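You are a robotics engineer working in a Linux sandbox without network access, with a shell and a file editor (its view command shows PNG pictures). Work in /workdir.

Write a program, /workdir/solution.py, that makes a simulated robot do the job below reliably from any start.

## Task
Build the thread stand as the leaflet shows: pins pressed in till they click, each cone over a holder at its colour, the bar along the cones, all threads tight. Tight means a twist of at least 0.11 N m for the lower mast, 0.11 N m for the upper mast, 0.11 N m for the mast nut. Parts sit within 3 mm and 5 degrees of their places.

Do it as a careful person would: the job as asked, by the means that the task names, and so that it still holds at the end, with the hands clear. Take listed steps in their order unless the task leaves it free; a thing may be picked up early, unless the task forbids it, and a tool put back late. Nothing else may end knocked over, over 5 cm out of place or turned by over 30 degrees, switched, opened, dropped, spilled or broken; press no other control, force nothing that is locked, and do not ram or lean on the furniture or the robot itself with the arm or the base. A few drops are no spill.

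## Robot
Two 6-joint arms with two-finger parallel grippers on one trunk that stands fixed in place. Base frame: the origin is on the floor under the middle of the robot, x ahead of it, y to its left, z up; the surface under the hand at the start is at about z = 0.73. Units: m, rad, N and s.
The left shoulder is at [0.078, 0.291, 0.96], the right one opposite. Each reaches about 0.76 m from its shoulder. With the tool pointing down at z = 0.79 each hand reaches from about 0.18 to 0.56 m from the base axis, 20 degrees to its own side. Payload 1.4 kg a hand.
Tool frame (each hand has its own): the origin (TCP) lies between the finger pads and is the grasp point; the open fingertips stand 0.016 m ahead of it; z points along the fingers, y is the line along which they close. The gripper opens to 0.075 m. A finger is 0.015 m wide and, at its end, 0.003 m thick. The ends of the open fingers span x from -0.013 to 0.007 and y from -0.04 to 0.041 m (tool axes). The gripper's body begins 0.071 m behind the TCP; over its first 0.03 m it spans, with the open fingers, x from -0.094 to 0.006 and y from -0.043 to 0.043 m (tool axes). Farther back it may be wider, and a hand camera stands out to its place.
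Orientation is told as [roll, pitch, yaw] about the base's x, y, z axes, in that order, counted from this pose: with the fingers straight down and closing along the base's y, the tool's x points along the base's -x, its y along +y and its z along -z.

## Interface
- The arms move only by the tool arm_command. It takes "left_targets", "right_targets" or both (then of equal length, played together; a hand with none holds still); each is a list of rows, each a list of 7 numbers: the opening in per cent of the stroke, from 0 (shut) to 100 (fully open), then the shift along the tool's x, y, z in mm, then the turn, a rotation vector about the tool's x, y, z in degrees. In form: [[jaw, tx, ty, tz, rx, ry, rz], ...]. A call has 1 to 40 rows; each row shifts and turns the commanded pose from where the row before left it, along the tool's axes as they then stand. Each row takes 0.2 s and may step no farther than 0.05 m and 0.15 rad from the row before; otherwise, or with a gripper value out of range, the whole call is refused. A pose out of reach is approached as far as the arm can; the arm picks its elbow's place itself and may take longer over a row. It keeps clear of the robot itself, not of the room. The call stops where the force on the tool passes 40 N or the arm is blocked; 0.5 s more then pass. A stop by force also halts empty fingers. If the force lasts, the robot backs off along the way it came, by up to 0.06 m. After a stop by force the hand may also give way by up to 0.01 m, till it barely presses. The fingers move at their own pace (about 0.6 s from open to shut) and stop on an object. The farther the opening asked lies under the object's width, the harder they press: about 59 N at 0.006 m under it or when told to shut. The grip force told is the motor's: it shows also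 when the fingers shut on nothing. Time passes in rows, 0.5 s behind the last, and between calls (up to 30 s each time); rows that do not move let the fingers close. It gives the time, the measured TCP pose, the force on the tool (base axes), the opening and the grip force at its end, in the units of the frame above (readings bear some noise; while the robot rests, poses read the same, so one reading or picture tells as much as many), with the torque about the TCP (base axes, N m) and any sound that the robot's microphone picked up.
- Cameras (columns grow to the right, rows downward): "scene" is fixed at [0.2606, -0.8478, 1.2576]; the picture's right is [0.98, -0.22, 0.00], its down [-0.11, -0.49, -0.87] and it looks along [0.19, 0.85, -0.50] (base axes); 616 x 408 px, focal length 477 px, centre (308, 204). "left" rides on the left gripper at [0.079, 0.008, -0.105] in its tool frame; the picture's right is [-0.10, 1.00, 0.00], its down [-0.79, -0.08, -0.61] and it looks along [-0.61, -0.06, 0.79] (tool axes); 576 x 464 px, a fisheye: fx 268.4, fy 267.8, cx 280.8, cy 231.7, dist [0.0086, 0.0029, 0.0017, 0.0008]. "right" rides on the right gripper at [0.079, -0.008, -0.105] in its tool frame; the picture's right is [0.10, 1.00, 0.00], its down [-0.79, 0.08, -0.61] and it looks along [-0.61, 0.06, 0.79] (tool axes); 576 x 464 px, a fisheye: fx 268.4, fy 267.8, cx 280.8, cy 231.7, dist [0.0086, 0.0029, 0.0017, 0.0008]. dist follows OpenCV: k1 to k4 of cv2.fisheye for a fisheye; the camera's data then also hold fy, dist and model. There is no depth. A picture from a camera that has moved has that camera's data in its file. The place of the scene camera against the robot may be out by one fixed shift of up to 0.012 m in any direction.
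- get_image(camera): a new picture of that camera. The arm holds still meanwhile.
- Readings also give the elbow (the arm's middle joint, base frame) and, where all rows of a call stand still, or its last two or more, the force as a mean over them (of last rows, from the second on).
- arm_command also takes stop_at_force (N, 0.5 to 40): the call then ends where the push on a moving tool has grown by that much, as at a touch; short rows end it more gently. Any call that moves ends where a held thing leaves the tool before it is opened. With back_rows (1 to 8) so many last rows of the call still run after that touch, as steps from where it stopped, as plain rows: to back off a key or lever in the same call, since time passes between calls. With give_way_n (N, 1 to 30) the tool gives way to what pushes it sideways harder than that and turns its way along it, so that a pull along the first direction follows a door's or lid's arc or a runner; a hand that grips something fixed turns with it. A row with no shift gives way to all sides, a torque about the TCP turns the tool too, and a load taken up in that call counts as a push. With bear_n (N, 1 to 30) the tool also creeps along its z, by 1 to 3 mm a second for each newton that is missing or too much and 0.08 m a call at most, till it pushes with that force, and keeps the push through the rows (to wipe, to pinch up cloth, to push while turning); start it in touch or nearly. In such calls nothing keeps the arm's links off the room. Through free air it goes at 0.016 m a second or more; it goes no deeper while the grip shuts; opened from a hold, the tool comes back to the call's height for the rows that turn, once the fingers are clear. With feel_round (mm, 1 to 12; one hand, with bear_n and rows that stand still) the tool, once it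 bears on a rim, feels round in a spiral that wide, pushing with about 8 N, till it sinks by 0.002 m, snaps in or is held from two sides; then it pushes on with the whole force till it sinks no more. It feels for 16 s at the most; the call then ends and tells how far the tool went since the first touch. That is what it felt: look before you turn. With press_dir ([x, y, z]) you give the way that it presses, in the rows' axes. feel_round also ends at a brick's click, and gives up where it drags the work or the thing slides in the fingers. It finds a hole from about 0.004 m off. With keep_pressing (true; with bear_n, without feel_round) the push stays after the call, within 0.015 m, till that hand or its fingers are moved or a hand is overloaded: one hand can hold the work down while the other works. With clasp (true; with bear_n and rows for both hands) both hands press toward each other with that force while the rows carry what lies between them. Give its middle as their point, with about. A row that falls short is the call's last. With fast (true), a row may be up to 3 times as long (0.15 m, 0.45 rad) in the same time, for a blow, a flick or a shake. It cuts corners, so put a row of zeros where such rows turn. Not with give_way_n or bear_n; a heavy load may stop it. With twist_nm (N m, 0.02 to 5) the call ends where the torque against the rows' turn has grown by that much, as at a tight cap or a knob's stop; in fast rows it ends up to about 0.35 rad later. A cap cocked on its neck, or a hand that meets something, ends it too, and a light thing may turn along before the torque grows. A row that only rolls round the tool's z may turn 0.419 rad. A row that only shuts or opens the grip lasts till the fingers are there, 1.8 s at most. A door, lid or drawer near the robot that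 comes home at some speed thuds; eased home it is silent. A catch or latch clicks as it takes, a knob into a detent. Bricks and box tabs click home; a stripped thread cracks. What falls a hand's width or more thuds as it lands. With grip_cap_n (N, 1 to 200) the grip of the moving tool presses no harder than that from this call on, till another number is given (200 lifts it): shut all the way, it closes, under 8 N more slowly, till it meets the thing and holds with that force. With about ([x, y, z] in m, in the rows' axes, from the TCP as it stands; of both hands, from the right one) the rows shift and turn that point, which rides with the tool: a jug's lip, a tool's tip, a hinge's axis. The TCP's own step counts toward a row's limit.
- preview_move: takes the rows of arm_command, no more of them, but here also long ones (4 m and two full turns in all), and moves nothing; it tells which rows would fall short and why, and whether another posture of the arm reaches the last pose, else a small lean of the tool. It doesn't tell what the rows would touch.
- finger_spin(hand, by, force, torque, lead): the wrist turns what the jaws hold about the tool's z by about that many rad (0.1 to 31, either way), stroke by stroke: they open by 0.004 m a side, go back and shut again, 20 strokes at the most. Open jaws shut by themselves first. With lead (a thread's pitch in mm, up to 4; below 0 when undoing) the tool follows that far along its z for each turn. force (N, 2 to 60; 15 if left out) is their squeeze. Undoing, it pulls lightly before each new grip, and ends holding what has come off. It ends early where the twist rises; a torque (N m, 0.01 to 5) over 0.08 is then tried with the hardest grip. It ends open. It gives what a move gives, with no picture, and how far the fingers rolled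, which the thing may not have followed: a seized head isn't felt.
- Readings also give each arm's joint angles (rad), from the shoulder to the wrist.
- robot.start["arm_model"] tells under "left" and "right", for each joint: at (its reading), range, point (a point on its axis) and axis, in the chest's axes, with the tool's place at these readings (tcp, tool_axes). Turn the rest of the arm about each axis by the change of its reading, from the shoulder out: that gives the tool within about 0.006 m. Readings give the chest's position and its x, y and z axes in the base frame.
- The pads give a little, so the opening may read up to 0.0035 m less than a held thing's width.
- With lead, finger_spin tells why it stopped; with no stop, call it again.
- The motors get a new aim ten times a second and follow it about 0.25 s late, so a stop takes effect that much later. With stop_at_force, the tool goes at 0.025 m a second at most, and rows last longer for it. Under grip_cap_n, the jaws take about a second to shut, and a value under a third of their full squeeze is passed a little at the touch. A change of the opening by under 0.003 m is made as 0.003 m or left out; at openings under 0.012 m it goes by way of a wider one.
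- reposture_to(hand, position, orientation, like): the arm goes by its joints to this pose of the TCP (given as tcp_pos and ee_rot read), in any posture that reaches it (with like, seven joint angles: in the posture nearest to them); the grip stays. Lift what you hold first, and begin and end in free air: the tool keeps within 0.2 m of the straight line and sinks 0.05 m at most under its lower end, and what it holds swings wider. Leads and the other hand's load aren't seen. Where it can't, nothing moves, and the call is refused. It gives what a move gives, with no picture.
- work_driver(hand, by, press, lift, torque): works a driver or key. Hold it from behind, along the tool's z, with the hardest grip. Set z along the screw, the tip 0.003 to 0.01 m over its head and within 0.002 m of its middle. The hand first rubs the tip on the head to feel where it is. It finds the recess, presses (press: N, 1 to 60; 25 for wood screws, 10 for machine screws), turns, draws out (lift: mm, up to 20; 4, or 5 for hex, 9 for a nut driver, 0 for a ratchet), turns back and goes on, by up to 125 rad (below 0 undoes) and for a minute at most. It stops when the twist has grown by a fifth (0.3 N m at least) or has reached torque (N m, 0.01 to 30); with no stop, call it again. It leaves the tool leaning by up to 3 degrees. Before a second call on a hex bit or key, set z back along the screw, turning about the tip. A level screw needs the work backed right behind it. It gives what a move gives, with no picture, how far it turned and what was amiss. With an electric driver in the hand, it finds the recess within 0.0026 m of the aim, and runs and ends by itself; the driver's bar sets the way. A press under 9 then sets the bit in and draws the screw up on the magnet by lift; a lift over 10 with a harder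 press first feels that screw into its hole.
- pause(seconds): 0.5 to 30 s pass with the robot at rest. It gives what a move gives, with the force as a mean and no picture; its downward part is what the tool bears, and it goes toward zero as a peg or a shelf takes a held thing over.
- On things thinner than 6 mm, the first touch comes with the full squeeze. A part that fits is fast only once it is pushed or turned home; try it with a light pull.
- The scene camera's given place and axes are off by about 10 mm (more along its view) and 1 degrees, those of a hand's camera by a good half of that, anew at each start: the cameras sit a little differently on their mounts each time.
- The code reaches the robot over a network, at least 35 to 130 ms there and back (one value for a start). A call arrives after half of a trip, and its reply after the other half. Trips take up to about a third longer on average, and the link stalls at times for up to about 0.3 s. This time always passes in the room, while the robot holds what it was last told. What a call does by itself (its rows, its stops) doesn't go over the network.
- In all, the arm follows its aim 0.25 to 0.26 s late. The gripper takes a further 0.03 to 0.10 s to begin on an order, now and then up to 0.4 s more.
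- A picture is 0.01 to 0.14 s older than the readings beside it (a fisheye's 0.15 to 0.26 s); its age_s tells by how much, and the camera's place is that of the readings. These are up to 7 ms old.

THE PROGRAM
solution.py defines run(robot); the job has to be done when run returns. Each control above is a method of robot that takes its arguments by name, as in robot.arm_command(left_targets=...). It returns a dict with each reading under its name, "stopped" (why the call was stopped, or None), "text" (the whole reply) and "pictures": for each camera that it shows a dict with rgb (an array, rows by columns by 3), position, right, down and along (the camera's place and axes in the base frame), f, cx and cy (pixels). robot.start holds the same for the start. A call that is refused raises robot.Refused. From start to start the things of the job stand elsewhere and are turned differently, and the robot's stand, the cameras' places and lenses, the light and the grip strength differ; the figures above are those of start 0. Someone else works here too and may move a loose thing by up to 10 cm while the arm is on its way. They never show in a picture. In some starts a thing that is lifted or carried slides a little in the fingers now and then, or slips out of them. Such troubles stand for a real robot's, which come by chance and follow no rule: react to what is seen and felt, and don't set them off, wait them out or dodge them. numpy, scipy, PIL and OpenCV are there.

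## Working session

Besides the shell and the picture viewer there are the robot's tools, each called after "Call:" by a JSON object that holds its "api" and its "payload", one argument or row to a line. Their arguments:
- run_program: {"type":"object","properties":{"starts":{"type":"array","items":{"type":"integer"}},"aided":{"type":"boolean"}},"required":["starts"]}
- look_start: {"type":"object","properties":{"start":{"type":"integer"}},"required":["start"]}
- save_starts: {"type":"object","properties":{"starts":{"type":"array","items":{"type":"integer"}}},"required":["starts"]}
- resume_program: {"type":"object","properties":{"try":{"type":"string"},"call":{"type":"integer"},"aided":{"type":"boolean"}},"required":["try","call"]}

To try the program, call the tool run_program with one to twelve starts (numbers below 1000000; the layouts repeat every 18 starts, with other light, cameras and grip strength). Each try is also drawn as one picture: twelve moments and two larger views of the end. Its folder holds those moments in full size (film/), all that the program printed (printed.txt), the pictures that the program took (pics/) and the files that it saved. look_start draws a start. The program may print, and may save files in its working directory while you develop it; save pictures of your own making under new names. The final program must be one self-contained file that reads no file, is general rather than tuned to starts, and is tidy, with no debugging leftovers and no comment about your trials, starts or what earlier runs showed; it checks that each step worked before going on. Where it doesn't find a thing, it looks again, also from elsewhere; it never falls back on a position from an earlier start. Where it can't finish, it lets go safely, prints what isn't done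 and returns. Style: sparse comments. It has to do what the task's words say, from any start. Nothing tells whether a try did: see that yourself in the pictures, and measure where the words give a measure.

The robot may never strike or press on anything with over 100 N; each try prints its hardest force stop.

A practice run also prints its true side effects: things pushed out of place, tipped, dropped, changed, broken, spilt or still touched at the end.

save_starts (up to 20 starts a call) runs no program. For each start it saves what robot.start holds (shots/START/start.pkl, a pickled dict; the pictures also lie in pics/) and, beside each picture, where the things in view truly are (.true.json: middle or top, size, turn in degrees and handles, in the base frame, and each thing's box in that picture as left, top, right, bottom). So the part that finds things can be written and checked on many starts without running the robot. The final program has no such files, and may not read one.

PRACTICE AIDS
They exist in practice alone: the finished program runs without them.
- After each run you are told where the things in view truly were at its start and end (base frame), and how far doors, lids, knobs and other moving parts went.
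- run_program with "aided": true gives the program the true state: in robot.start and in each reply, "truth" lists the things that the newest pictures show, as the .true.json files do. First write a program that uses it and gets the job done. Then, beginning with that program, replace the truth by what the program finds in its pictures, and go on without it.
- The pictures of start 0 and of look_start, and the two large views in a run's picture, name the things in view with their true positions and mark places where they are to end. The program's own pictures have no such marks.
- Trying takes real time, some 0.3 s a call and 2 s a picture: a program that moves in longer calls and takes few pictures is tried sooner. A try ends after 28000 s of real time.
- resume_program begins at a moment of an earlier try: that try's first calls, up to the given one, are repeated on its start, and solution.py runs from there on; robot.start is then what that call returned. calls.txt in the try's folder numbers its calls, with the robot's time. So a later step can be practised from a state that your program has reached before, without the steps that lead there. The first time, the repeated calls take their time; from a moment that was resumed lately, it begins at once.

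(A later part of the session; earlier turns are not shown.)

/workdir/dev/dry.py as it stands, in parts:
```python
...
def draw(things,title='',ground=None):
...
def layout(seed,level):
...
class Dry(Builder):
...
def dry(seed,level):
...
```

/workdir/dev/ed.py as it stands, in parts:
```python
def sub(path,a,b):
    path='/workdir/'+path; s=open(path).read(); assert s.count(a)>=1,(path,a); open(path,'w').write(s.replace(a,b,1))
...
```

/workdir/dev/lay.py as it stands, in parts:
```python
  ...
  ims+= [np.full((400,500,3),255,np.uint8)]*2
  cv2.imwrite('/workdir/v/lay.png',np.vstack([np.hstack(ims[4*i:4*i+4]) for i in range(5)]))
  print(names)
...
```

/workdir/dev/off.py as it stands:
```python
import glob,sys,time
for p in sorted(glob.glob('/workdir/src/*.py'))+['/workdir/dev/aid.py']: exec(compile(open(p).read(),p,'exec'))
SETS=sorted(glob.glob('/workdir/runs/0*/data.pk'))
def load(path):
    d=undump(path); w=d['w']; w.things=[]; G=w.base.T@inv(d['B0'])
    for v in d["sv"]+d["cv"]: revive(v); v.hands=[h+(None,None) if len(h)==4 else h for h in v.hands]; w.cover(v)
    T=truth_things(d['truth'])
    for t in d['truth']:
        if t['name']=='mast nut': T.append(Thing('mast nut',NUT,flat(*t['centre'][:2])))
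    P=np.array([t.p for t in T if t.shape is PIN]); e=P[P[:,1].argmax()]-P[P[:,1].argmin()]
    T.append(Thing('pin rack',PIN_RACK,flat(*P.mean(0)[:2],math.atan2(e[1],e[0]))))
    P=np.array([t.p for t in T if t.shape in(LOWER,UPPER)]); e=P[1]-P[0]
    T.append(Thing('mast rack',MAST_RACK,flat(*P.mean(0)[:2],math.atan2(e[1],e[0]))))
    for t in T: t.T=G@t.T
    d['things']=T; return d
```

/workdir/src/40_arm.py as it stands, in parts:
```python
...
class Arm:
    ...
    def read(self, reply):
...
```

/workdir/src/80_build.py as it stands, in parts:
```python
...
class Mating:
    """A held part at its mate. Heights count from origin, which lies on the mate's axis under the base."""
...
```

```bash
cd /workdir; cat src/80_build.py dev/dry.py dev/aid.py
```

```text
# ---------------------------------------------------------------- the job

# Where a part goes: its foot's place in the base's frame, the height at which it meets its mate, and the play there.
Seat = namedtuple("Seat", "x z entry play")
PIN_FOOT = PLATE - 0.012


def hover(shape, seat):
    """How far over its seat a part is brought; a long one may have slid down in the fingers on the way."""
    return seat.entry - seat.z + (0.015 if shape in (BAR, NUT, HOLDER) else 0.027)


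class Mating:
    """A held part at its mate. Heights count from origin, which lies on the mate's axis under the base."""

    def __init__(self, arm, origin, heading):
        self.arm, self.origin, self.heading, self.spot = arm, origin, heading, np.zeros(3)

    @property
    def foot(self):
        return self.arm.grip[:3, 3]

    @property
    def place(self):
        return tf(self.arm.T, self.foot) - self.origin

    def at(self, z):
        return hand_pose(self.arm.grip, self.origin + self.spot + z * UP, self.heading)

    def press(self, z, force):
        self.arm.bear(self.at(z), self.foot, -force * UP)


class Builder(Hauler):
    turned, troubled = 0.0, False

    def sight_seat(self, arm, seat, heading, doubtful=False):
        """Looks at the held part and at the stand."""
        view = self.look(arm)
        self.regard_held(arm, view, doubtful)
        self.cover(view)
        frame = self.sight(self.base, view)
        if arm.held.shape is BAR:
            heading += wrap(yaw_of(frame) - heading, math.pi)
        return Mating(arm, tf(frame, (seat.x, AXIS_Y, seat.entry)) - seat.entry * UP, heading)

    def offer(self, arm, seat):
        """Brings the held part onto its mate, trying the likeliest spots in turn till it sinks."""
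        thing, over = arm.held, hover(arm.held.shape, seat)
        goal, force = self.base.T @ shift(seat.x, AXIS_Y, seat.z), 6.5 if arm.held.shape is PIN else 4.3
        heading = self.placing(arm, thing, arm.grip, goal, over)[1]
        if heading is None:
            self.set_aside(thing, self.handy, (), goal, over)
            raise Trouble(f"the {thing.name} has to be taken anew")
        axes = rotv([0, 0, heading])[:, :2]
        peek = axes[:, 1] * 0.035 * (thing.shape is BAR) * (1 if arm is self.right else -1)
        self.visit(arm, hand_pose(arm.grip, goal[:3, 3] + over * UP + peek, heading))

        grid = np.mgrid[-0.007:0.0071:0.0005, -0.005:0.0051:0.0005].reshape(2, -1).T
        chance = np.exp(-0.5 * ((grid / (0.002, 0.0012)) ** 2).sum(1))
        catch = 1 / (1 + (norm(grid[:, None] - grid, axis=-1) / seat.play) ** 6)
        aim, drift, sunk = np.zeros(2), np.array([-0.0005, 0]), seat.entry - 0.003
        mating, tried = None, 0
        for attempt in range(14):
            if mating is None:
                mating = self.sight_seat(arm, seat, heading, attempt > 0 or self.troubled)
                mating.spot = axes @ (aim - drift)
                arm.slide(mating.at(seat.entry + 0.009), learn=attempt == 0)
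            mating.spot = axes @ (aim - drift)
            arm.slide(mating.at(seat.entry + 0.0035))
            arm.settle(mating.at(seat.entry + 0.0025), min(0.4 * seat.play, 0.002), mating.foot, tries=4)
            arm.slide(mating.at(seat.entry - max(seat.play, 0.002)), 0.002, learn=False)
            for push in (0.6 * force, force):
                if sunk < mating.place[2] < seat.entry + 0.005:
                    mating.press(sunk, push)
            there, mating.spot = mating.place @ axes, mating.place * LEVEL
            dev_note(self, "peck", attempt, aim * 1000, there * 1000, (mating.place[2] - seat.entry) * 1000, arm.force[2])  #dev
            if mating.place[2] < sunk and norm(there) < seat.play + 0.008:
                return mating
            if mating.place[2] < seat.entry + 0.003 and norm(there - aim) < 0.006:
                chance *= 1 - 0.85 * catch[norm(grid - there, axis=1).argmin()]
                drift += 0.3 * (there - aim)
                aim, tried = grid[(catch @ chance).argmax()], tried + 1
                if tried % 4:
                    arm.slide(mating.at(seat.entry + 0.005), learn=False)
                    continue
            arm.slide(mating.at(max(mating.place[2], seat.entry) + 0.014), learn=False)
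            mating = None
        raise Trouble(f"the {thing.name} doesn't find its place")

    def handy(self, p):
        return max(arm.span(p) for arm in self.arms)

    def on_mate(self, thing, seat):
        x, y, z = tf(inv(self.base.T), thing.p)
        return math.hypot(x - seat.x, y - AXIS_Y) < 0.006 + seat.play and seat.z - 0.005 < z < seat.entry - 0.003

    def bring(self, name, seat):
        """Gets a part of this name into a hand and onto its mate."""
        goal, rise = self.base.T @ shift(seat.x, AXIS_Y, seat.z), hover(KINDS[name].shape, seat)
        for arm in self.arms:
            if arm.held and arm.held.name == name:
                return self.offer(arm, seat)
            if arm.held:
                self.set_aside(arm.held, self.handy)
        parts = self.loose(name)
        if not parts:
            raise Trouble(f"the {name} isn't in sight")
        begun = [t for t in parts if self.on_mate(t, seat)]
        plan = self.plan(begun or parts, goal, rise)
        dev_note(self, "plan", plan.merit, plan.arm and (plan.arm.name, plan.thing.name, lean_of(plan.grip @ pose(DOWN)), plan.heading))  #dev
        if plan.merit < 0.3 and not begun and parts[0].shape not in FAST:
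            part = max(parts, key=lambda t: self.plan([t], None, 0).merit)
            self.set_aside(part, self.handy, (), goal, rise)
            plan = self.plan([part], goal, rise)
        if plan.arm is None:
            raise Trouble(f"the {name} can't be taken to its place")
        if not begun:
            self.turned = 0.0
            self.pick(plan)
            return self.offer(plan.arm, seat)
        self.grasp(plan)
        if plan.thing.shape in (CONE, BAR):
            plan.arm.slide(raised(plan.arm.T, 0.005), 0.004, learn=False)
            return self.sight_seat(plan.arm, seat, plan.heading)
        return Mating(plan.arm, plan.thing.p * LEVEL + TABLE * UP, plan.heading)

    def press_in(self, mating):
        for force in (9, 12, 14, 16, 18, 21, 24):
            mating.press(mating.place[2] - 0.002, force)
            dev_note(self, "press", force, mating.place * 1000, mating.arm.force)  #dev
            if "snap" in mating.arm.text or "click" in mating.arm.text:
                return
        raise Trouble("a pin doesn't click in")

    def screw_on(self, mating, seat):
        """Turns the held part clockwise, stroke by stroke, till it is tight. Ends with the fingers open round it."""
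        arm, thing = mating.arm, mating.arm.held
        thread, gape = THREADED[thing.shape], HOLDS[thing.shape].across + 0.018
        mating.press(seat.z + thread, 4)
        dev_note(self, "on thread", (mating.place[2] - seat.z) * 1000)  #dev
        p, grip, before = mating.origin + mating.place, arm.grip @ shift(0, 0, -0.002 * (thing.shape is NUT)), self.turned
        first, last = self.swing(self.room_at(arm, thing, p, alone=False, width=gape), grip, p)
        middle, stops = (first + last) / 2, 0

        def heading():
            return middle + wrap(yaw_of(arm.T @ grip) - middle)

        def arc(end, sink):
            begin = heading()
            return arm.postures([hand_pose(grip, p - sink * UP, h)
                                 for h in np.linspace(begin, end, int(abs(end - begin) / 0.12) + 2)[1:]])

        while stops < 2:
            if self.turned - before > thread / PITCH + 2.5:
                raise Trouble(f"the {thing.name} doesn't get tight")
            begin, sink = heading(), min(self.turned * PITCH, thread) - min(before * PITCH, thread)
            ran = arm.follow(arc(last, sink + 0.002 * (thing.shape is NUT and self.turned == before)), 0.03,
                             push=(grip[:3, 3], -1.0 * UP), twist_nm=TWIST)
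            stroke = begin - heading()
            self.turned += max(stroke, 0) / (2 * math.pi)
            stops = 0 if ran or "torque grew" not in arm.text else stops + 1 if stroke < 0.35 else 1
            if not ran or self.turned - before < 0.6: dev_note(self, "stroke %.2f %.2f" % (stroke, self.turned), ran, arm.moment, arm.force, (tf(arm.T @ grip, (0, 0, 0)) - p) * 1000)  #dev
            arm.set_jaw(gape)
            back = [first, max(middle + 0.25, min(heading(), first)), middle][stops]
            arm.follow(arc(back, sink), 0.04)
            if stops < 2:
                arm.settle(hand_pose(grip, p - sink * UP, back), 0.003 if thing.shape is NUT else 0.004, tries=4, upright=1)
                arm.set_jaw(0)
        if self.turned < thread / PITCH - 1.2:
            raise Trouble(f"the {thing.name} jams on its thread")

    def let_down(self, mating, seat):
        """Lowers a part to its seat; a cone has play there, and is let go just over it with its axis on the pin's."""
        arm, cone = mating.arm, mating.arm.held.shape is CONE
        if cone:
            mating.spot = np.zeros(3)
        arm.slide(mating.at(seat.z + 0.004), 0.006, learn=cone)
        if cone:
            arm.settle(mating.at(seat.z + 0.002), 0.0006, mating.foot)
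        for force, slack in ((2, 0.0035 if cone else -1), (4, 0.0035 if cone else 0.002)):
            if mating.place[2] > seat.z + slack:
                mating.press(seat.z - 0.001, force)
        dev_note(self, "down", (mating.place - seat.z * UP) * 1000, arm.force)  #dev

    def examine(self, thing, view, seat):
        """How well a part shows at its seat, and how far it is off: along the table and turned."""
        frame = self.refit(self.base, view, 0.002, 0.01)
        T = (frame.T if frame.score > 0.3 else self.base.T) @ seat
        cov = level_spread(T, 0.002, 0.0003, 0.003, 0.05)
        fit = Fit([view], [thing], T, cov + camera_doubt(view, T, 0.0003, 0.001))
        off = untwist(inv(T) @ fit.T)
        dev_fit(self, "left %.2f %s" % (frame.score, off * MM), thing, view, fit)  #dev
        return fit.score, off

    def mount(self, name, seat):
        """One step of the leaflet."""
        shape, place = KINDS[name].shape, shift(seat.x, AXIS_Y, seat.z)
        if any(t.name == name and t.seat is not None and np.allclose(t.seat, place) for t in self.things):
            return
        self.pending = name, seat
        for tries_left in (2, 1, 0):
            mating = self.bring(name, seat)
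            arm, thing = mating.arm, mating.arm.held
            if shape in FAST and inv(arm.grip)[2, 3] > HOLDS[shape].height + 0.012:
                mating.press(seat.z + 0.004, 4)
                self.release(arm)
                thing.T = flat(*mating.origin[:2], 0, thing.p[2])
                mating = self.bring(name, seat)
                arm = mating.arm
            if shape is PIN:
                self.press_in(mating)
            elif shape in THREADED:
                self.screw_on(mating, seat)
            else:
                self.let_down(mating, seat)
            self.release(arm)
            thing.T = self.base.T @ place
            self.base.shape.filled |= {k for k, x in enumerate(STATIONS) if x == seat.x}
            score, off = self.examine(thing, self.look(arm), place)
            if score < 0.25 or shape is HOLDER and norm(off[:2]) > 0.004:
                raise Trouble(f"the {name} isn't seen in its place")
            if not tries_left or not (shape is CONE and norm(off[:2]) > 0.0018 or shape is BAR and abs(off[5]) > 2 * DEG):
                break
            thing.T = thing.T @ flat(off[0], off[1], off[5], 0)
        thing.seat, self.pending = place, None
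        self.move_base(self.base.T)

    def steps(self):
        """The leaflet's steps in their order; in each row the places farthest from the parts come first."""
        leftward = sorted(range(4), key=lambda k: tf(self.base.T, (STATIONS[k], 0, 0))[1])
        pin_top = PIN_FOOT + PIN.height
        return [*(("spool pin", Seat(STATIONS[k], PIN_FOOT, PLATE, 0.0016)) for k in leftward),
                ("lower mast", Seat(0, BOSS, BOSS + 0.012, 0.0022)),
                ("upper mast", Seat(0, MAST_JOINT, MAST_JOINT + 0.012, 0.0022)),
                *(("cone holder", Seat(STATIONS[k], PLATE, pin_top, 0.0018)) for k in leftward),
                *((f"{self.base.shape.order[k]} thread cone", Seat(STATIONS[k], PLATE, pin_top, 0.006))
                  for k in leftward[::-1]),
                ("thread guide bar", Seat(0, MAST_TOP, MAST_TOP + 0.026, 0.0014)),
                ("mast nut", Seat(0, MAST_TOP + 0.012, MAST_TOP + 0.026, 0.0022))]

    def stand_back(self):
        """Gets the hands out of whatever they were doing; a part that isn't on its mate stays in its hand."""
        for arm in self.arms:
            if arm.held:
                arm.held.T = arm.T @ arm.grip
            if arm.held and (arm.jaw or self.pending and self.on_mate(arm.held, self.pending[1])):
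                self.release(arm)
            elif self.room(arm).clearance(arm.q)[0] < 0.02:
                if not arm.held and arm.jaw < 0.02:
                    arm.set_jaw(min(arm.width + 0.02, STROKE))
                self.back_off(arm, 0.05)

    def persist(self, action, *arguments):
        """Does a step; after any trouble it stands back, looks at everything anew and tries again."""
        for attempt in range(6):
            self.troubled = attempt > 0
            try:
                if attempt:
                    self.stand_back()
                    if self.ground is not None:
                        self.take_stock()
                return action(*arguments)
            except Trouble as trouble:
                print(f"Trouble: {trouble}.")
                dev_trouble(self)  #dev
        raise Trouble("trying again didn't help")

    def get_bearings(self):
        self.find_base()
        self.calibrate(6, 3)
        self.take_stock()

    def finish(self):
        self.stand_back()
        for arm in self.arms:
            if arm.held:
                self.set_aside(arm.held, lambda p: norm(p - arm.T[:3, 3]))
        for arm in self.arms:
            self.rest(arm)

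    def build(self):
        """Gives the parts that could not be fitted."""
        todo = None
        try:
            self.persist(self.get_bearings)
            dev_mark(self, "bearings")  #dev
            self.persist(self.draw_in)
            self.persist(self.park_bar)
            dev_mark(self, "drawn")  #dev
            self.persist(self.calibrate, 5, 1.5)
            self.persist(self.take_stock)
            todo = self.steps()
            while todo:
                dev_mark(self, "s%d" % (16 - len(todo)), todo[0][0])  #dev
                self.persist(self.mount, *todo[0])
                todo.pop(0)
        except Trouble as trouble:
            print(f"Giving up: {trouble}.")
        try:
            self.finish()
        except Trouble as trouble:
            print(f"The hands are not at rest: {trouble}.")
< truncated lines 306-318 >
...,Base() if 'base' in n else KINDS[n].shape,T.copy())
def draw(things,title='',ground=None):
    im=np.full((330,520,3),255,np.uint8)
    def P(X): X=np.atleast_2d(X); return np.c_[260-X[:,1]*400,340-X[:,0]*400].astype(np.int32)
    for t in things:
        col={'red':(0,0,255),'blu':(255,0,0),'bro':(30,70,130),'bla':(0,0,0),'thr':(0,200,255),'mas':(255,0,255),'low':(0,0,0),'upp':(150,150,150)}.get(t.name[:3],(0,150,0))
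        cv2.polylines(im,[cv2.convexHull(P(tf(t.T,np.vstack(t.shape.slices))))],True,col,2)
    if ground is not None: cv2.polylines(im,[P(ground[:,0])],True,(220,220,220),1)
    for y in(.3,-.3): cv2.circle(im,tuple(P([.06,y])[0]),4,(0,0,0),-1); cv2.circle(im,tuple(P([.06,y])[0]),240,(200,200,200),1)
    cv2.putText(im,title,(10,20),0,.5,(0,0,0),1); cv2.rectangle(im,(0,0),(519,329),(0,0,0)); return im
def groups(things):
    G=[[t] for t in things if t.shape not in FAST]
    for g in G: g+=[t for t in things if t.shape in FAST and t.seat is None and SLOTS[t.shape][0]==g[0].name]
    return G
def gap(g,things):
    rest=[t for t in things if t not in g]
    return min((Solids(rest).distance(tf(t.T,t.shape.balls[:,:3]))-t.shape.balls[:,3]).min() for t in g)
def nudge(rng,g,things,far,turn,least=.012,lim=None):
    old=[t.T for t in g]
    for _ in range(50):
        a=rng.uniform(0,7); d=far*rng.uniform(.5,1); c=g[0].p
        M=shift(c[0]+d*math.cos(a),c[1]+d*math.sin(a),0)@flat(0,0,rng.uniform(-turn,turn),0)@shift(-c[0],-c[1],0)
        for t,T in zip(g,old): t.T=M@T
        if gap(g,things)>least and .2<g[0].p[0]<.72 and -.6<g[0].p[1]<.55 and (lim is None or g[0].p[1]<lim): return True
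        for t,T in zip(g,old): t.T=T
def layout(seed,level):
    rng=np.random.default_rng(seed); things=[mk(*x) for x in ALL[seed%18]]
    if not any(t.shape is NUT for t in things):
        n=Thing('mast nut',NUT,None); things.append(n)
        while True:
            n.T=flat(rng.uniform(.28,.62),rng.uniform(-.36,.15))
            if gap([n],things)>.025: break
    if level:
        M=shift(rng.normal(0,.008*level),rng.normal(0,.015*level),0)@shift(.45,0,0)@flat(0,0,rng.normal(0,.02*level),0)@shift(-.45,0,0)
        for t in things: t.T=M@t.T
        for g in groups(things): nudge(rng,g,things,.02*level,.1*level,.02)
    return things,rng
class Dummy: T=np.eye(4)
class DryArm(Arm):
    def play(s,poses,jaws=None,**o):
        w=s.w; s.text,s.stopped='',None; w.calls+=1; w.rows+=len(poses)
        if 'twist_nm' in o and w.turned>THREADED[s.held.shape]/PITCH-.3: s.text='torque grew'; return False
        Q=[s.kin.ik(T) for T in poses]
        if any(q is None for q in Q): w.flag('UNREACH %s'%where()); raise Trouble('unreachable row')
        by=where()
        if 'go' not in by.split('<')[:2]:
            c=s.T@s.grip if s.held else s.T; p=c[:3,3]
            near=[t for t in w.things if t is s.held or t.shape in HOLDS and (norm((t.p-p)[:2])<.02 or t.shape is BAR and norm(t.p-p)<.08) or t is w.base and 'haul' in by]
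            g=w.room(s,near,load=False).clearance(Q[::2]).min()
            if g<-.004: w.flag('TOUCH %.0f %s'%(g*1e3,by))
        s.way=0.; s.q=Q[-1]; s.command=s.reading=poses[-1]
        if jaws: s.jaw=jaws[-1]
        if s.jaw: s.width=s.jaw
        elif s.held: s.width=HOLDS[s.held.shape].across-.001
        else: s.width=w.expect
        return True
    def realign(s): s.adrift=False
    def strain(s,*a): return np.zeros(6)
def where(): return '<'.join(f.name for f in traceback.extract_stack()[-3:-8:-1] if f.name not in('follow','slide'))
class Dry(Builder):
    def flag(s,m):
        if m not in s.flags: s.flags.append(m)
    def look(s,arm):
        for a in s.arms:
            if a.held: a.held.T=a.T@a.grip
        return Dummy
    def cover(s,v): pass
    def sight(s,thing,v):
        if thing is s.base and sys._getframe(1).f_code.co_name=='haul' and s.hauled:
            s.hauled=False; return thing.T@shift(0,AXIS_Y,0)@flat(*s.rng.normal(0,.003,2),s.rng.normal(0,.04),0)@shift(0,-AXIS_Y,0)
        s.hauled=sys._getframe(1).f_code.co_name=='haul'
        return thing.T
    def haul(s,*a): s.expect=.007; super().haul(*a)
    def grasp(s,plan):
        s.expect=HOLDS[plan.thing.shape].across-.001; s.picks+=1
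        if s.picks==s.victim and (plan.thing.shape not in FAST or s.loose(plan.thing.name)):
            g=[g for g in groups(s.things) if plan.thing in g][0]
            if nudge(s.rng,g,s.things,.1,.3,lim=s.bounds.left-.07): s.moved=g[0].name; raise Trouble('moved')
        super().grasp(plan)
    def check_things(s,v): pass
    def regard_held(s,arm,v,d=False):
        if s.sides and s.side_view(arm) is None: s.flag('noside '+arm.held.name[-6:])
    def press_in(s,m): m.press(PIN_FOOT,1)
    def examine(s,*a): return 1,np.zeros(6)
    def find_base(s): s.things=[]; s.survey(); s.things=[s.base]; s.bounds=s.bounds._replace(far=max(s.bounds.far,tf(s.base.T,corners(-.195,.195,-.055,.055,0))[:,0].max()+.04))
    def calibrate(s,count,doubt):
        for arm in s.arms:
            s.rest(s.other(arm)); arm.jaw=STROKE; Q=list(s.calibration_looks(arm,count))
            if len(Q)<count: s.flag('few looks')
            for q in Q[:2]: s.go(arm,q)
    def list_things(s,views): s.things=list(s.world)
def dev_note(w,*a):
    if VERB and a[0] in('plan','aside','site','bar arms'): print('  ',*map(fmt,a))
    if a[0]=='plan' and a[1]<getattr(w,'worst',(9,))[0] and a[1]>-9: w.worst=(round(a[1],2),a[2][1][-6:])
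    if a[0]=='aside': w.asides.append(a[1].split()[-1])
def dev_mark(w,*a): w.stage=a[0]
def dev_lag(*a): pass
def dev_fit(*a): pass
def dev_trouble(w):
    e=sys.exc_info()
    if str(e[1])!='moved': w.flag('%s: %s @%s'%(w.stage,e[1],'<'.join(f.name for f in traceback.extract_tb(e[2])[::-1][:4])))
_print=print
def print(*a,**k):
    if VERB or not str(a[0]).startswith(('Trouble','Giving')): _print(*a,**k)
def dry(seed,level):
    class R: start=pickle.load(open(f'/workdir/shots/{seed%18}/start.pkl','rb')); Refused=KeyError
    w=Dry(R); w.world,w.rng=layout(seed,level); w.base=w.world[[t.name for t in w.world].index('cone stand base')]; w.base.shape.order=COLOURS
    w.flags,w.calls,w.rows,w.picks,w.asides,w.stage,w.moved,w.hauled=[],0,0,0,[],'start','',False
    w.victim=int(w.rng.integers(1,19)) if level else -1; w.sides=bool(os.environ.get('SIDES'))
    for a in w.arms:
        a.__class__=DryArm; a.w=w; a.lag[:]=0; a.cal.set(a.cal.MEAN+w.rng.normal(size=29)*a.cal.SIGMA*(level>0)*.8)
    first=draw(w.world); t0=time.process_time(); left=w.build()
    print(seed,'FAIL '+w.stage if left else 'ok','%.0fs'%(time.process_time()-t0),'rows',w.rows,'aside',w.asides,getattr(w,'worst',''),w.moved and 'moved '+w.moved,*['\n      '+f for f in w.flags[:4]])
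    if left or VERB: cv2.imwrite(f'/workdir/v/dry{seed}.png',np.hstack([first,draw(w.things,str(seed),w.ground)]))
    return w
if __name__=='__main__':
    for seed in range(int(sys.argv[1]),int(sys.argv[2])): dry(seed,float(sys.argv[3]) if len(sys.argv)>3 else 0)
import pickle, os, time, sys
np.set_printoptions(precision=2,suppress=True,linewidth=200)
MM=np.r_[[1e3]*3,[1/DEG]*3]
class Proxy:
    """counts calls, keeps the truth"""
    def __init__(s,robot,n=0): s.r=robot; s.n=n; s.start=robot.start; s.Refused=robot.Refused; s.truth=robot.start.get('truth',[]); s.last=None; s.known={}
    def __getattr__(s,k):
        f=getattr(s.r,k)
        def g(**kw):
            s.n+=1; d=f(**kw); s.last=d
            with open('log.txt','a') as fh: fh.write(f"#{s.n} {k} "+str({a:(b if not a.endswith('targets') else len(b)) for a,b in kw.items()})+' '+(extra(d['text']) if k!='get_image' else '')+'\n')
            if (d.get('stopped') and 'torque grew' not in d['text']) or 'out of reach' in d['text']: print('#',s.n,extra(d['text'])[:260])
            if d.get('pictures'):
                s.truth=d.get('truth',[]); names={t['name'] for t in s.truth}
                s.known.update({(t['name'],tuple(t['centre'])):t for t in s.truth})
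            if 'heard' in d['text'] and 'snap' not in d['text']: print('#',s.n,extra(d['text'])[:260])
            return d
        return g
def extra(text):
    keep=[l for l in text.split('\n') if not l.startswith(('left_','right_','chest','clock','left joints','right joints','stops so far'))]
    return ' | '.join(keep)
SH={'spool pin':PIN,'lower mast':LOWER,'upper mast':UPPER,'cone holder':HOLDER,'thread guide bar':BAR}
def truth_things(start):
    import json
    out=[]
    for t in start:
        n=t['name']; sh=CONE if 'thread cone' in n else Base() if 'base' in n else SH.get(n)
        if sh is None: continue
        out.append(Thing(n,sh,flat(*t['centre'][:2],t['yaw']*DEG,t['foot_top_z'][0])))
    return out
def aided_world(w,layout=None):
    w.things=truth_things(layout or w.robot.start['truth'])
    w.base=[t for t in w.things if 'base' in t.name][0]; w.base.shape.order=COLOURS
    P=np.array([t.p for t in w.things if t.shape is PIN]); d=P[P[:,1].argmax()]-P[P[:,1].argmin()]
    w.things.append(Thing('pin rack',PIN_RACK,flat(*P.mean(0)[:2],math.atan2(d[1],d[0]))))
    P=np.array([t.p for t in w.things if t.shape in(LOWER,UPPER)]); d=P[1]-P[0]
    w.things.append(Thing('mast rack',MAST_RACK,flat(*P.mean(0)[:2],math.atan2(d[1],d[0]))))
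    w.things.append(Thing('leaflet',Block(.1,.3,0,.22),flat(w.base.p[0]+.22,w.base.p[1]+.02)))
def regauge(w,B0):
    G=w.base.T@inv(B0); w.gauge=G
    for t in w.things:
        if t is not w.base: t.T=G@t.T
def overlay(view,items,name,scale=3,crop=None):
    im=cv2.resize(np.clip(view.img*1.3,0,255).astype(np.uint8)[...,::-1],None,fx=scale,fy=scale,interpolation=cv2.INTER_CUBIC)
    for k,s in enumerate(items):
        for u,v in s.uv: cv2.circle(im,(int((u+.5)*scale),int((v+.5)*scale)),1,[(0,255,0),(0,0,255),(255,0,255),(0,255,255)][k%4],-1)
    if crop is not None:
        u,v=view.project(np.array(crop)); u=int(np.clip(u*scale,288,im.shape[1]-288)); v=int(np.clip(v*scale,232,im.shape[0]-232)); im=im[v-232:v+232,u-288:u+288]
    cv2.imwrite(name,im)
def checkpoint(w,name):
    r=w.robot; w.robot=None
    for a in w.arms: a.robot=None
    ims=[]
    class P(pickle.Pickler):
        def persistent_id(s,o):
            if isinstance(o,(Lathe,Tinted)):
                for k,v in globals().items():
                    if v is o: return 'G'+k
            if isinstance(o,np.ndarray) and o.size>100000 and o.dtype!=np.uint8: return 'N'
            if isinstance(o,type) and o.__name__ in globals() and globals()[o.__name__] is o and o.__module__==Thing.__module__: return 'G'+o.__name__
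    with open(name+'.ck','wb') as f: P(f).dump((w.__dict__,r.n))
    w.robot=r
    for a in w.arms: a.robot=r
    print('checkpoint',name,'call',r.n,'real %.0f cpu %.0f'%(time.time()-T00,time.process_time()))
def restore(robot,path,cls):
    class U(pickle.Unpickler):
        def persistent_load(s,i): return None if i=='N' else globals()[i[1:]]
    d,n=U(open(path,'rb')).load(); w=cls.__new__(cls); w.__dict__.update(d); w.robot=Proxy(robot,n)
    for a in w.arms: a.robot=w.robot
    for s in w.sightings: revive(s.view)
    return w
def true_of(w,name,near):
    L=[t for t in w.robot.truth if t['name']==name]
    if not L: return None
    return min(L,key=lambda t:norm(np.array(t['centre'])-near))
def st(a,tag): print(tag,'#',a.robot.n,a.T[:3,3]*1e3,'F',a.force,'w %.1f %.0f'%(a.width*1e3,a.squeeze),extra(a.text)[:200] if not a.stopped else '')

T00=time.time(); OVER=True
def fmt(x):
    if isinstance(x,(float,np.floating)): return '%.2f'%x
    return str(x)
def dev_note(w,*a): print('  #%d'%w.robot.n,*map(fmt,a))
def dev_fit(w,tag,thing,view,fit):
    tr=[t for t in w.robot.truth if t['name']==thing.name]
    tr=min(tr,key=lambda t:norm(np.array(t['centre'])-thing.p)) if tr else None
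    print('  #%d'%w.robot.n,tag,thing.name,untwist(inv(thing.T)@fit.T)*MM,'score %.2f n %d share %.2f'%(fit.score,fit.count,fit.share),tr and (tr['centre'][:2],tr['foot_top_z'][0],tr['yaw'],tr['tilt']) or '')
    if OVER:
        os.makedirs('o',exist_ok=True); overlay(view,fit.sights(fit.T),'o/%03d_%s.jpg'%(w.robot.n,tag.split()[0]),2)
def hull_of(things):
    P=np.vstack([tf(t.T,t.shape.balls[:,:3])[:,:2] for t in things]); return cv2.convexHull(P.astype(np.float32))
def dev_steps(w,first=0,last=99):
    for k,step in enumerate(w.steps()):
        if first<=k<=last:
            dev_mark(w,f's{k}',step[0]); w.persist(w.mount,*step)
def dev_mark(w,name,*a):
    print('\nMARK',name,*a,'t=%.0f'%(w.robot.last or {}).get('clock',0),end=' ')
    S=w.sightings
    if name[0]=='s': w.sightings=[]
    checkpoint(w,name); w.sightings=S
def dev_trouble(w):
    import traceback
    print('   at',' < '.join('%s:%d'%(f.name,f.lineno) for f in traceback.extract_tb(sys.exc_info()[2])[::-1]),'#',w.robot.n)
    w.robot.get_image(camera='scene')
    print('   truth',[(t['name'],t['centre'],t['tilt']) for t in w.robot.truth if t['tilt']>2])
def revive(v):
    rows, cols = np.indices(v.rgb.shape[:2])
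    v.inside = np.hypot(cols - v.c[0], rows - v.c[1]) < 280
    v.inside[:3] = v.inside[-3:] = v.inside[:, :3] = v.inside[:, -3:] = False
    gain = 170 / max(np.percentile(v.rgb[v.inside], 90), 30)
    v.img = cv2.GaussianBlur(v.rgb.astype(np.float32) * np.float32(gain), (0, 0), 0.6); v.slopes={}; v.tinted=None
def dump(obj,name):
    class P(pickle.Pickler):
        def persistent_id(s,o):
            if isinstance(o,(Lathe,Tinted)):
                for k,v in globals().items():
                    if v is o: return 'G'+k
            if isinstance(o,Proxy) or isinstance(o,np.ndarray) and o.size>100000 and o.dtype!=np.uint8: return 'N'
            if isinstance(o,type) and o.__name__ in globals() and globals()[o.__name__] is o and o.__module__==Thing.__module__: return 'G'+o.__name__
    with open(name,'wb') as f: P(f).dump(obj)
def undump(path):
    class U(pickle.Unpickler):
        def persistent_load(s,i): return None if i=='N' else globals()[i[1:]]
    return U(open(path,'rb')).load()
def dev_found(w,thing,score):
    tr=[t for t in getattr(w.robot,'known',{}).values() if t['name']==thing.name]
    e=min([norm(np.array(t['centre'][:2])-thing.p[:2]) for t in tr]+[9.999])
    print('   ',thing.name[:9],'%.2f'%score,thing.p*1e3//1,'%.0f'%(e*1e3),end=';')
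import builtins
class Quiet:
    """keeps the tool's reply short: everything goes to log.out"""
    f=None
def print(*a,**k):
    if Quiet.f is None: Quiet.f=open('out.txt','a') if LIVE else sys.stdout
    builtins.print(*a,**{**k,"file":Quiet.f,"flush":True})
    if LIVE and a and str(a[0]).startswith(('Trouble','Giving','Not fit','The thread','The hands')): builtins.print(*a)
LIVE=sys.argv[0].endswith(('solution.py','robot_link.py'))

def dev_lag(a,path,commands,way,ran,learn):
    load=a.cal.terms(a.q,0)[[1,2,3],[6,7,8]]
    with open('lag.pk','ab') as f: pickle.dump(dict(n=a.robot.n,arm=a.name,q0=path[0],goal=path[-1],q=a.q,cmd=commands[-1],way=way,ran=ran,learn=learn,load=load,held=a.held and a.held.name,lag=a.lag.copy(),F=a.force,rows=len(commands),by=sys._getframe(2).f_code.co_name,p=a.T[:3,3]),f)
```

```bash
cd /workdir; sed -n 295,330p src/40_arm.py; cat src/50_plan.py; sed -n 1,32p src/60_job.py; tail -14 src/80_build.py; head -12 dev/dry.py; cat dev/build.py dev/ed.py
```

```text
        goal = q + self.lag.mean(0) + self.strain(q, point, force)
        start = self.kin.ik(self.command)
        return self.play(self.rows_to([*np.linspace(goal if start is None else start, goal, rows + 1)[1:], goal]))

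    def set_jaw(self, width):
        """Takes the push off the joints, then opens or shuts the fingers."""
        poses = self.rows_to([self.q + self.lag.mean(0)] * 2)
        self.play(poses + poses[-1:] * 2, [self.jaw] * len(poses) + [width] * 2)
# ---------------------------------------------------------------- keeping clear

CHEST = [Thing("slab", Block(0.335, 0.87, 0, 0.14), flat(0, 0)), Thing("pole", Block(0.12, 0.08, 0, 0.7), flat(0, 0))]
# The work area: a wall may stand to its left, other things to its right, and the leaflet leans back from its far end.
Bounds = namedtuple("Bounds", "left right far")


def apart(moving, still):
    """How far each sphere of an arm, in each of its postures, is from the other arm."""
    (X, r), ([Y], s) = moving, still
    return (np.sqrt(np.maximum((X ** 2).sum(-1)[..., None] + (Y ** 2).sum(-1) - 2 * X @ Y.T, 0)) - s).min(-1) - r


class Room:
    """What one arm has to keep clear of."""

    def __init__(self, arm, other, things, bounds, width=None, load=True):
        self.arm, self.bounds, self.width, self.load = arm, bounds, width, load
        self.solids = Solids(CHEST + [t for t in things if t is not arm.held and (not other or t is not other.held)])
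        self.other = other.balls(other.q) if other else None

    def clearance(self, Q):
        X, r = self.arm.balls(Q, self.width, self.load)
        gap = X[..., 2] - TABLE
        low = (gap < 0.34) | (X[..., 0] < 0.15)
        gap[low] = np.minimum(gap[low], self.solids.distance(X[low]))
        left, right, far = self.bounds
        beside = np.maximum(X[..., 1] - right, X[..., 2] - TABLE - 0.28)
        behind = np.maximum(0.8 * (far - X[..., 0]) + 0.58 * (X[..., 2] - TABLE), X[..., 2] - TABLE - 0.28)
        gap = np.min([gap, left - X[..., 1], beside, behind], axis=0)
        own = np.concatenate([X[:, :3], np.tile(self.arm.kin.foot + np.outer([0, 0.04], UP), (len(X), 1, 1))], 1)
        gap[:, 12:] = np.minimum(gap[:, 12:], norm(X[:, 12:, None] - own[:, None], axis=-1).min(-1) - 0.055)
        if self.other:
            gap = np.minimum(gap, apart((X, 0), self.other) - 0.035)
        return (gap - r).min(-1)

    def above(self, q):
        """Some postures that lift the hand from where q has it."""
        T = self.arm.kin.fk(q)
        out = unit(T[:3, 3] * (1, 1, 0) - self.arm.kin.foot * (1, 1, 0))
        for rise, back in ((0.03, 0), (0.07, 0), (0.13, 0), (0.2, 0.03), (0.03, 0.06), (0.1, 0.08), (0.2, 0.12)):
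            for tip in (0, 0.15, 0.3, 0.5):
                lifted = self.arm.kin.ik(pose(rotv(np.cross(out, UP) * tip) @ T[:3, :3],
                                              T[:3, 3] + rise * UP - back * out), 0.05)
                if lifted is not None:
                    yield lifted
                    break

    def route(self, goal, margin=0.025):
        """Waypoints to a posture, or None."""
        kin, rng = self.arm.kin, np.random.default_rng(1)
        ends = np.array([self.arm.q, goal])
        tips, given = kin.fk(ends)[:, :3, 3], self.clearance(ends) - 0.002

        def free(a, b):
            Q = np.linspace(a, b, int(np.abs(a - b) @ REACH / 0.012) + 2)
            away = norm(kin.fk(Q)[:, None, :3, 3] - tips, axis=-1)
            need = np.minimum((given + 0.12 * away).min(1), margin)
            return all(np.all(self.clearance(Q[k::4]) >= need[k::4]) for k in range(min(4, len(Q))))

        if free(*ends):
            return [goal]
        nodes = [*ends, *self.above(ends[0]), *self.above(goal)]
        for _ in range(40):
            p = tips[0] + rng.random() * (tips[1] - tips[0]) + rng.normal(0, 0.07, 3)
            p[2] = rng.uniform(0.95, 1.2)
            q = kin.ik(tool_pose(p, self.arm.bearing(p) + rng.normal(0, 0.4), rng.uniform(0.2, 1.1)), 0.05)
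            nodes += [] if q is None else [q]
        nodes = np.array(nodes)
        nodes = nodes[(np.arange(len(nodes)) < 2) | (self.clearance(nodes) > min(given.min(), margin))]
        cost, checked = np.abs(nodes[:, None] - nodes) @ REACH + 0.1, {(0, 1): False}
        cost[0, 1] = cost[1, 0] = 0
        for _ in range(150):
            before = dijkstra(cost, indices=0, return_predecessors=True)[1]
            if before[1] < 0:
                return None
            path = [1]
            while path[0]:
                path.insert(0, before[path[0]])
            for a, b in zip(path, path[1:]):
                if (a, b) not in checked:
                    checked[a, b] = checked[b, a] = free(nodes[a], nodes[b])
                if not checked[a, b]:
                    cost[a, b] = cost[b, a] = 0
                    break
            else:
                return list(nodes[path[1:]])
        return None




# ---------------------------------------------------------------- moving and looking

# Where a hand goes for an overview: x, y to its own side, z, heading to its own side, tilt.
SURVEY = ((0.27, 0.12, 1.01, -0.1, 0.05), (0.4, 0.12, 1.05, -0.1, 0.55), (0.39, 0.33, 1.05, 0.05, 0.5),
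          (0.28, 0.33, 1.02, 0.25, 0.05))
# Where it rests: x, z, tilt.
RESTS = ((0.33, 1.03, 0.4), (0.35, 1.15, 0.7), (0.35, 1.3, 1.1))
UNSEEN = Thing("unseen parts", Block(0.7, 1.3, 0, 0.15), flat(0.52, 0))


class Worker:
    def __init__(self, robot):
        self.robot = robot
        self.arms = self.left, self.right = Arm(robot, "left"), Arm(robot, "right")
        self.base = Thing("cone stand base", Base(), flat(0.6, 0, math.pi / 2))
        self.things, self.sightings, self.ground, self.pending, self.unsure = [], [], None, None, True
        X, r = self.left.balls(self.left.q)
        self.bounds = Bounds(max(0.47, (X[0, :, 1] + r).max() + 0.01), -0.6, 0.55)

    def other(self, arm):
        return self.right if arm is self.left else self.left

    def room(self, arm, but=(), alone=False, **hand):
        things = [t for t in self.things if t not in but] + [UNSEEN] * self.unsure
        return Room(arm, None if alone else self.other(arm), things, self.bounds, **hand)

    def go(self, arm, q):
        if arm.adrift:
            arm.realign()
        route = None if q is None else self.room(arm).route(q)
                todo.pop(0)
        except Trouble as trouble:
            print(f"Giving up: {trouble}.")
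        try:
            self.finish()
        except Trouble as trouble:
            print(f"The hands are not at rest: {trouble}.")
        return ["all parts"] if todo is None else [name for name, _ in todo]


def run(robot):
    robot = Proxy(robot)  #dev
    left = Builder(robot).build()
    print("Not fitted: " + ", ".join(left) + "." if left else "The thread stand is built.")
"""dry run of the planning: perfect arms, known things.  python3 dev/dry.py first last [level]"""
import os; os.environ['OMP_NUM_THREADS']=os.environ['OPENBLAS_NUM_THREADS']='1'
exec(open('/workdir/dev/off.py').read())
import traceback
ALL=pickle.load(open('/workdir/dev/all.pk','rb')); VERB=os.environ.get('V')
def mk(n,T): return Thing(n,Base() if 'base' in n else KINDS[n].shape,T.copy())
def draw(things,title='',ground=None):
    im=np.full((330,520,3),255,np.uint8)
    def P(X): X=np.atleast_2d(X); return np.c_[260-X[:,1]*400,340-X[:,0]*400].astype(np.int32)
    for t in things:
        col={'red':(0,0,255),'blu':(255,0,0),'bro':(30,70,130),'bla':(0,0,0),'thr':(0,200,255),'mas':(255,0,255),'low':(0,0,0),'upp':(150,150,150)}.get(t.name[:3],(0,150,0))
        cv2.polylines(im,[cv2.convexHull(P(tf(t.T,np.vstack(t.shape.slices))))],True,col,2)
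import sys,glob
parts=sorted(glob.glob('/workdir/src/*.py'))
txt=''.join(open(p).read() for p in parts).rstrip()+'\n'
if len(sys.argv)==1: txt=''.join(l for l in txt.splitlines(True) if not l.rstrip().endswith('#dev'))
for extra in sys.argv[1:]: txt+='\n\n'+open('/workdir/dev/'+extra).read()
open('/workdir/solution.py','w').write(txt); compile(txt,'solution.py','exec')
def sub(path,a,b):
    path='/workdir/'+path; s=open(path).read(); assert s.count(a)>=1,(path,a); open(path,'w').write(s.replace(a,b,1))
def between(path,a,b,new):
    path='/workdir/'+path; s=open(path).read(); i=s.index(a); j=s.index(b,i+1) if b else len(s); open(path,'w').write(s[:i]+new+s[j:])
```

```bash
cd /workdir; python3 - <<'E'
exec(open('dev/ed.py').read())
sub('dev/dry.py',"class Dry(Builder):","_press=Mating.press\nMating.press=lambda s,z,f:_press(s,z-.0015*(sys._getframe(1).f_code.co_name=='offer'),f)\nclass Dry(Builder):")
E
cat > dev/t36.py <<'E'
import sys; sys.argv=sys.argv[:1]
src=open('/workdir/dev/dry.py').read().replace("if __name__=='__main__':","if 0:")
exec(src)
ims=[]
for s in range(18):
    th,_=layout(s,0); ims.append(cv2.resize(draw(th,str(s)),None,fx=.8,fy=.8,interpolation=cv2.INTER_AREA))
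cv2.imwrite('/workdir/v/lay.png',np.vstack([np.hstack(ims[k:k+4]+[ims[0]*0+255]*(4-len(ims[k:k+4]))) for k in range(0,18,4)]))
E
python3 dev/t36.py
```

```text
(no output)
```

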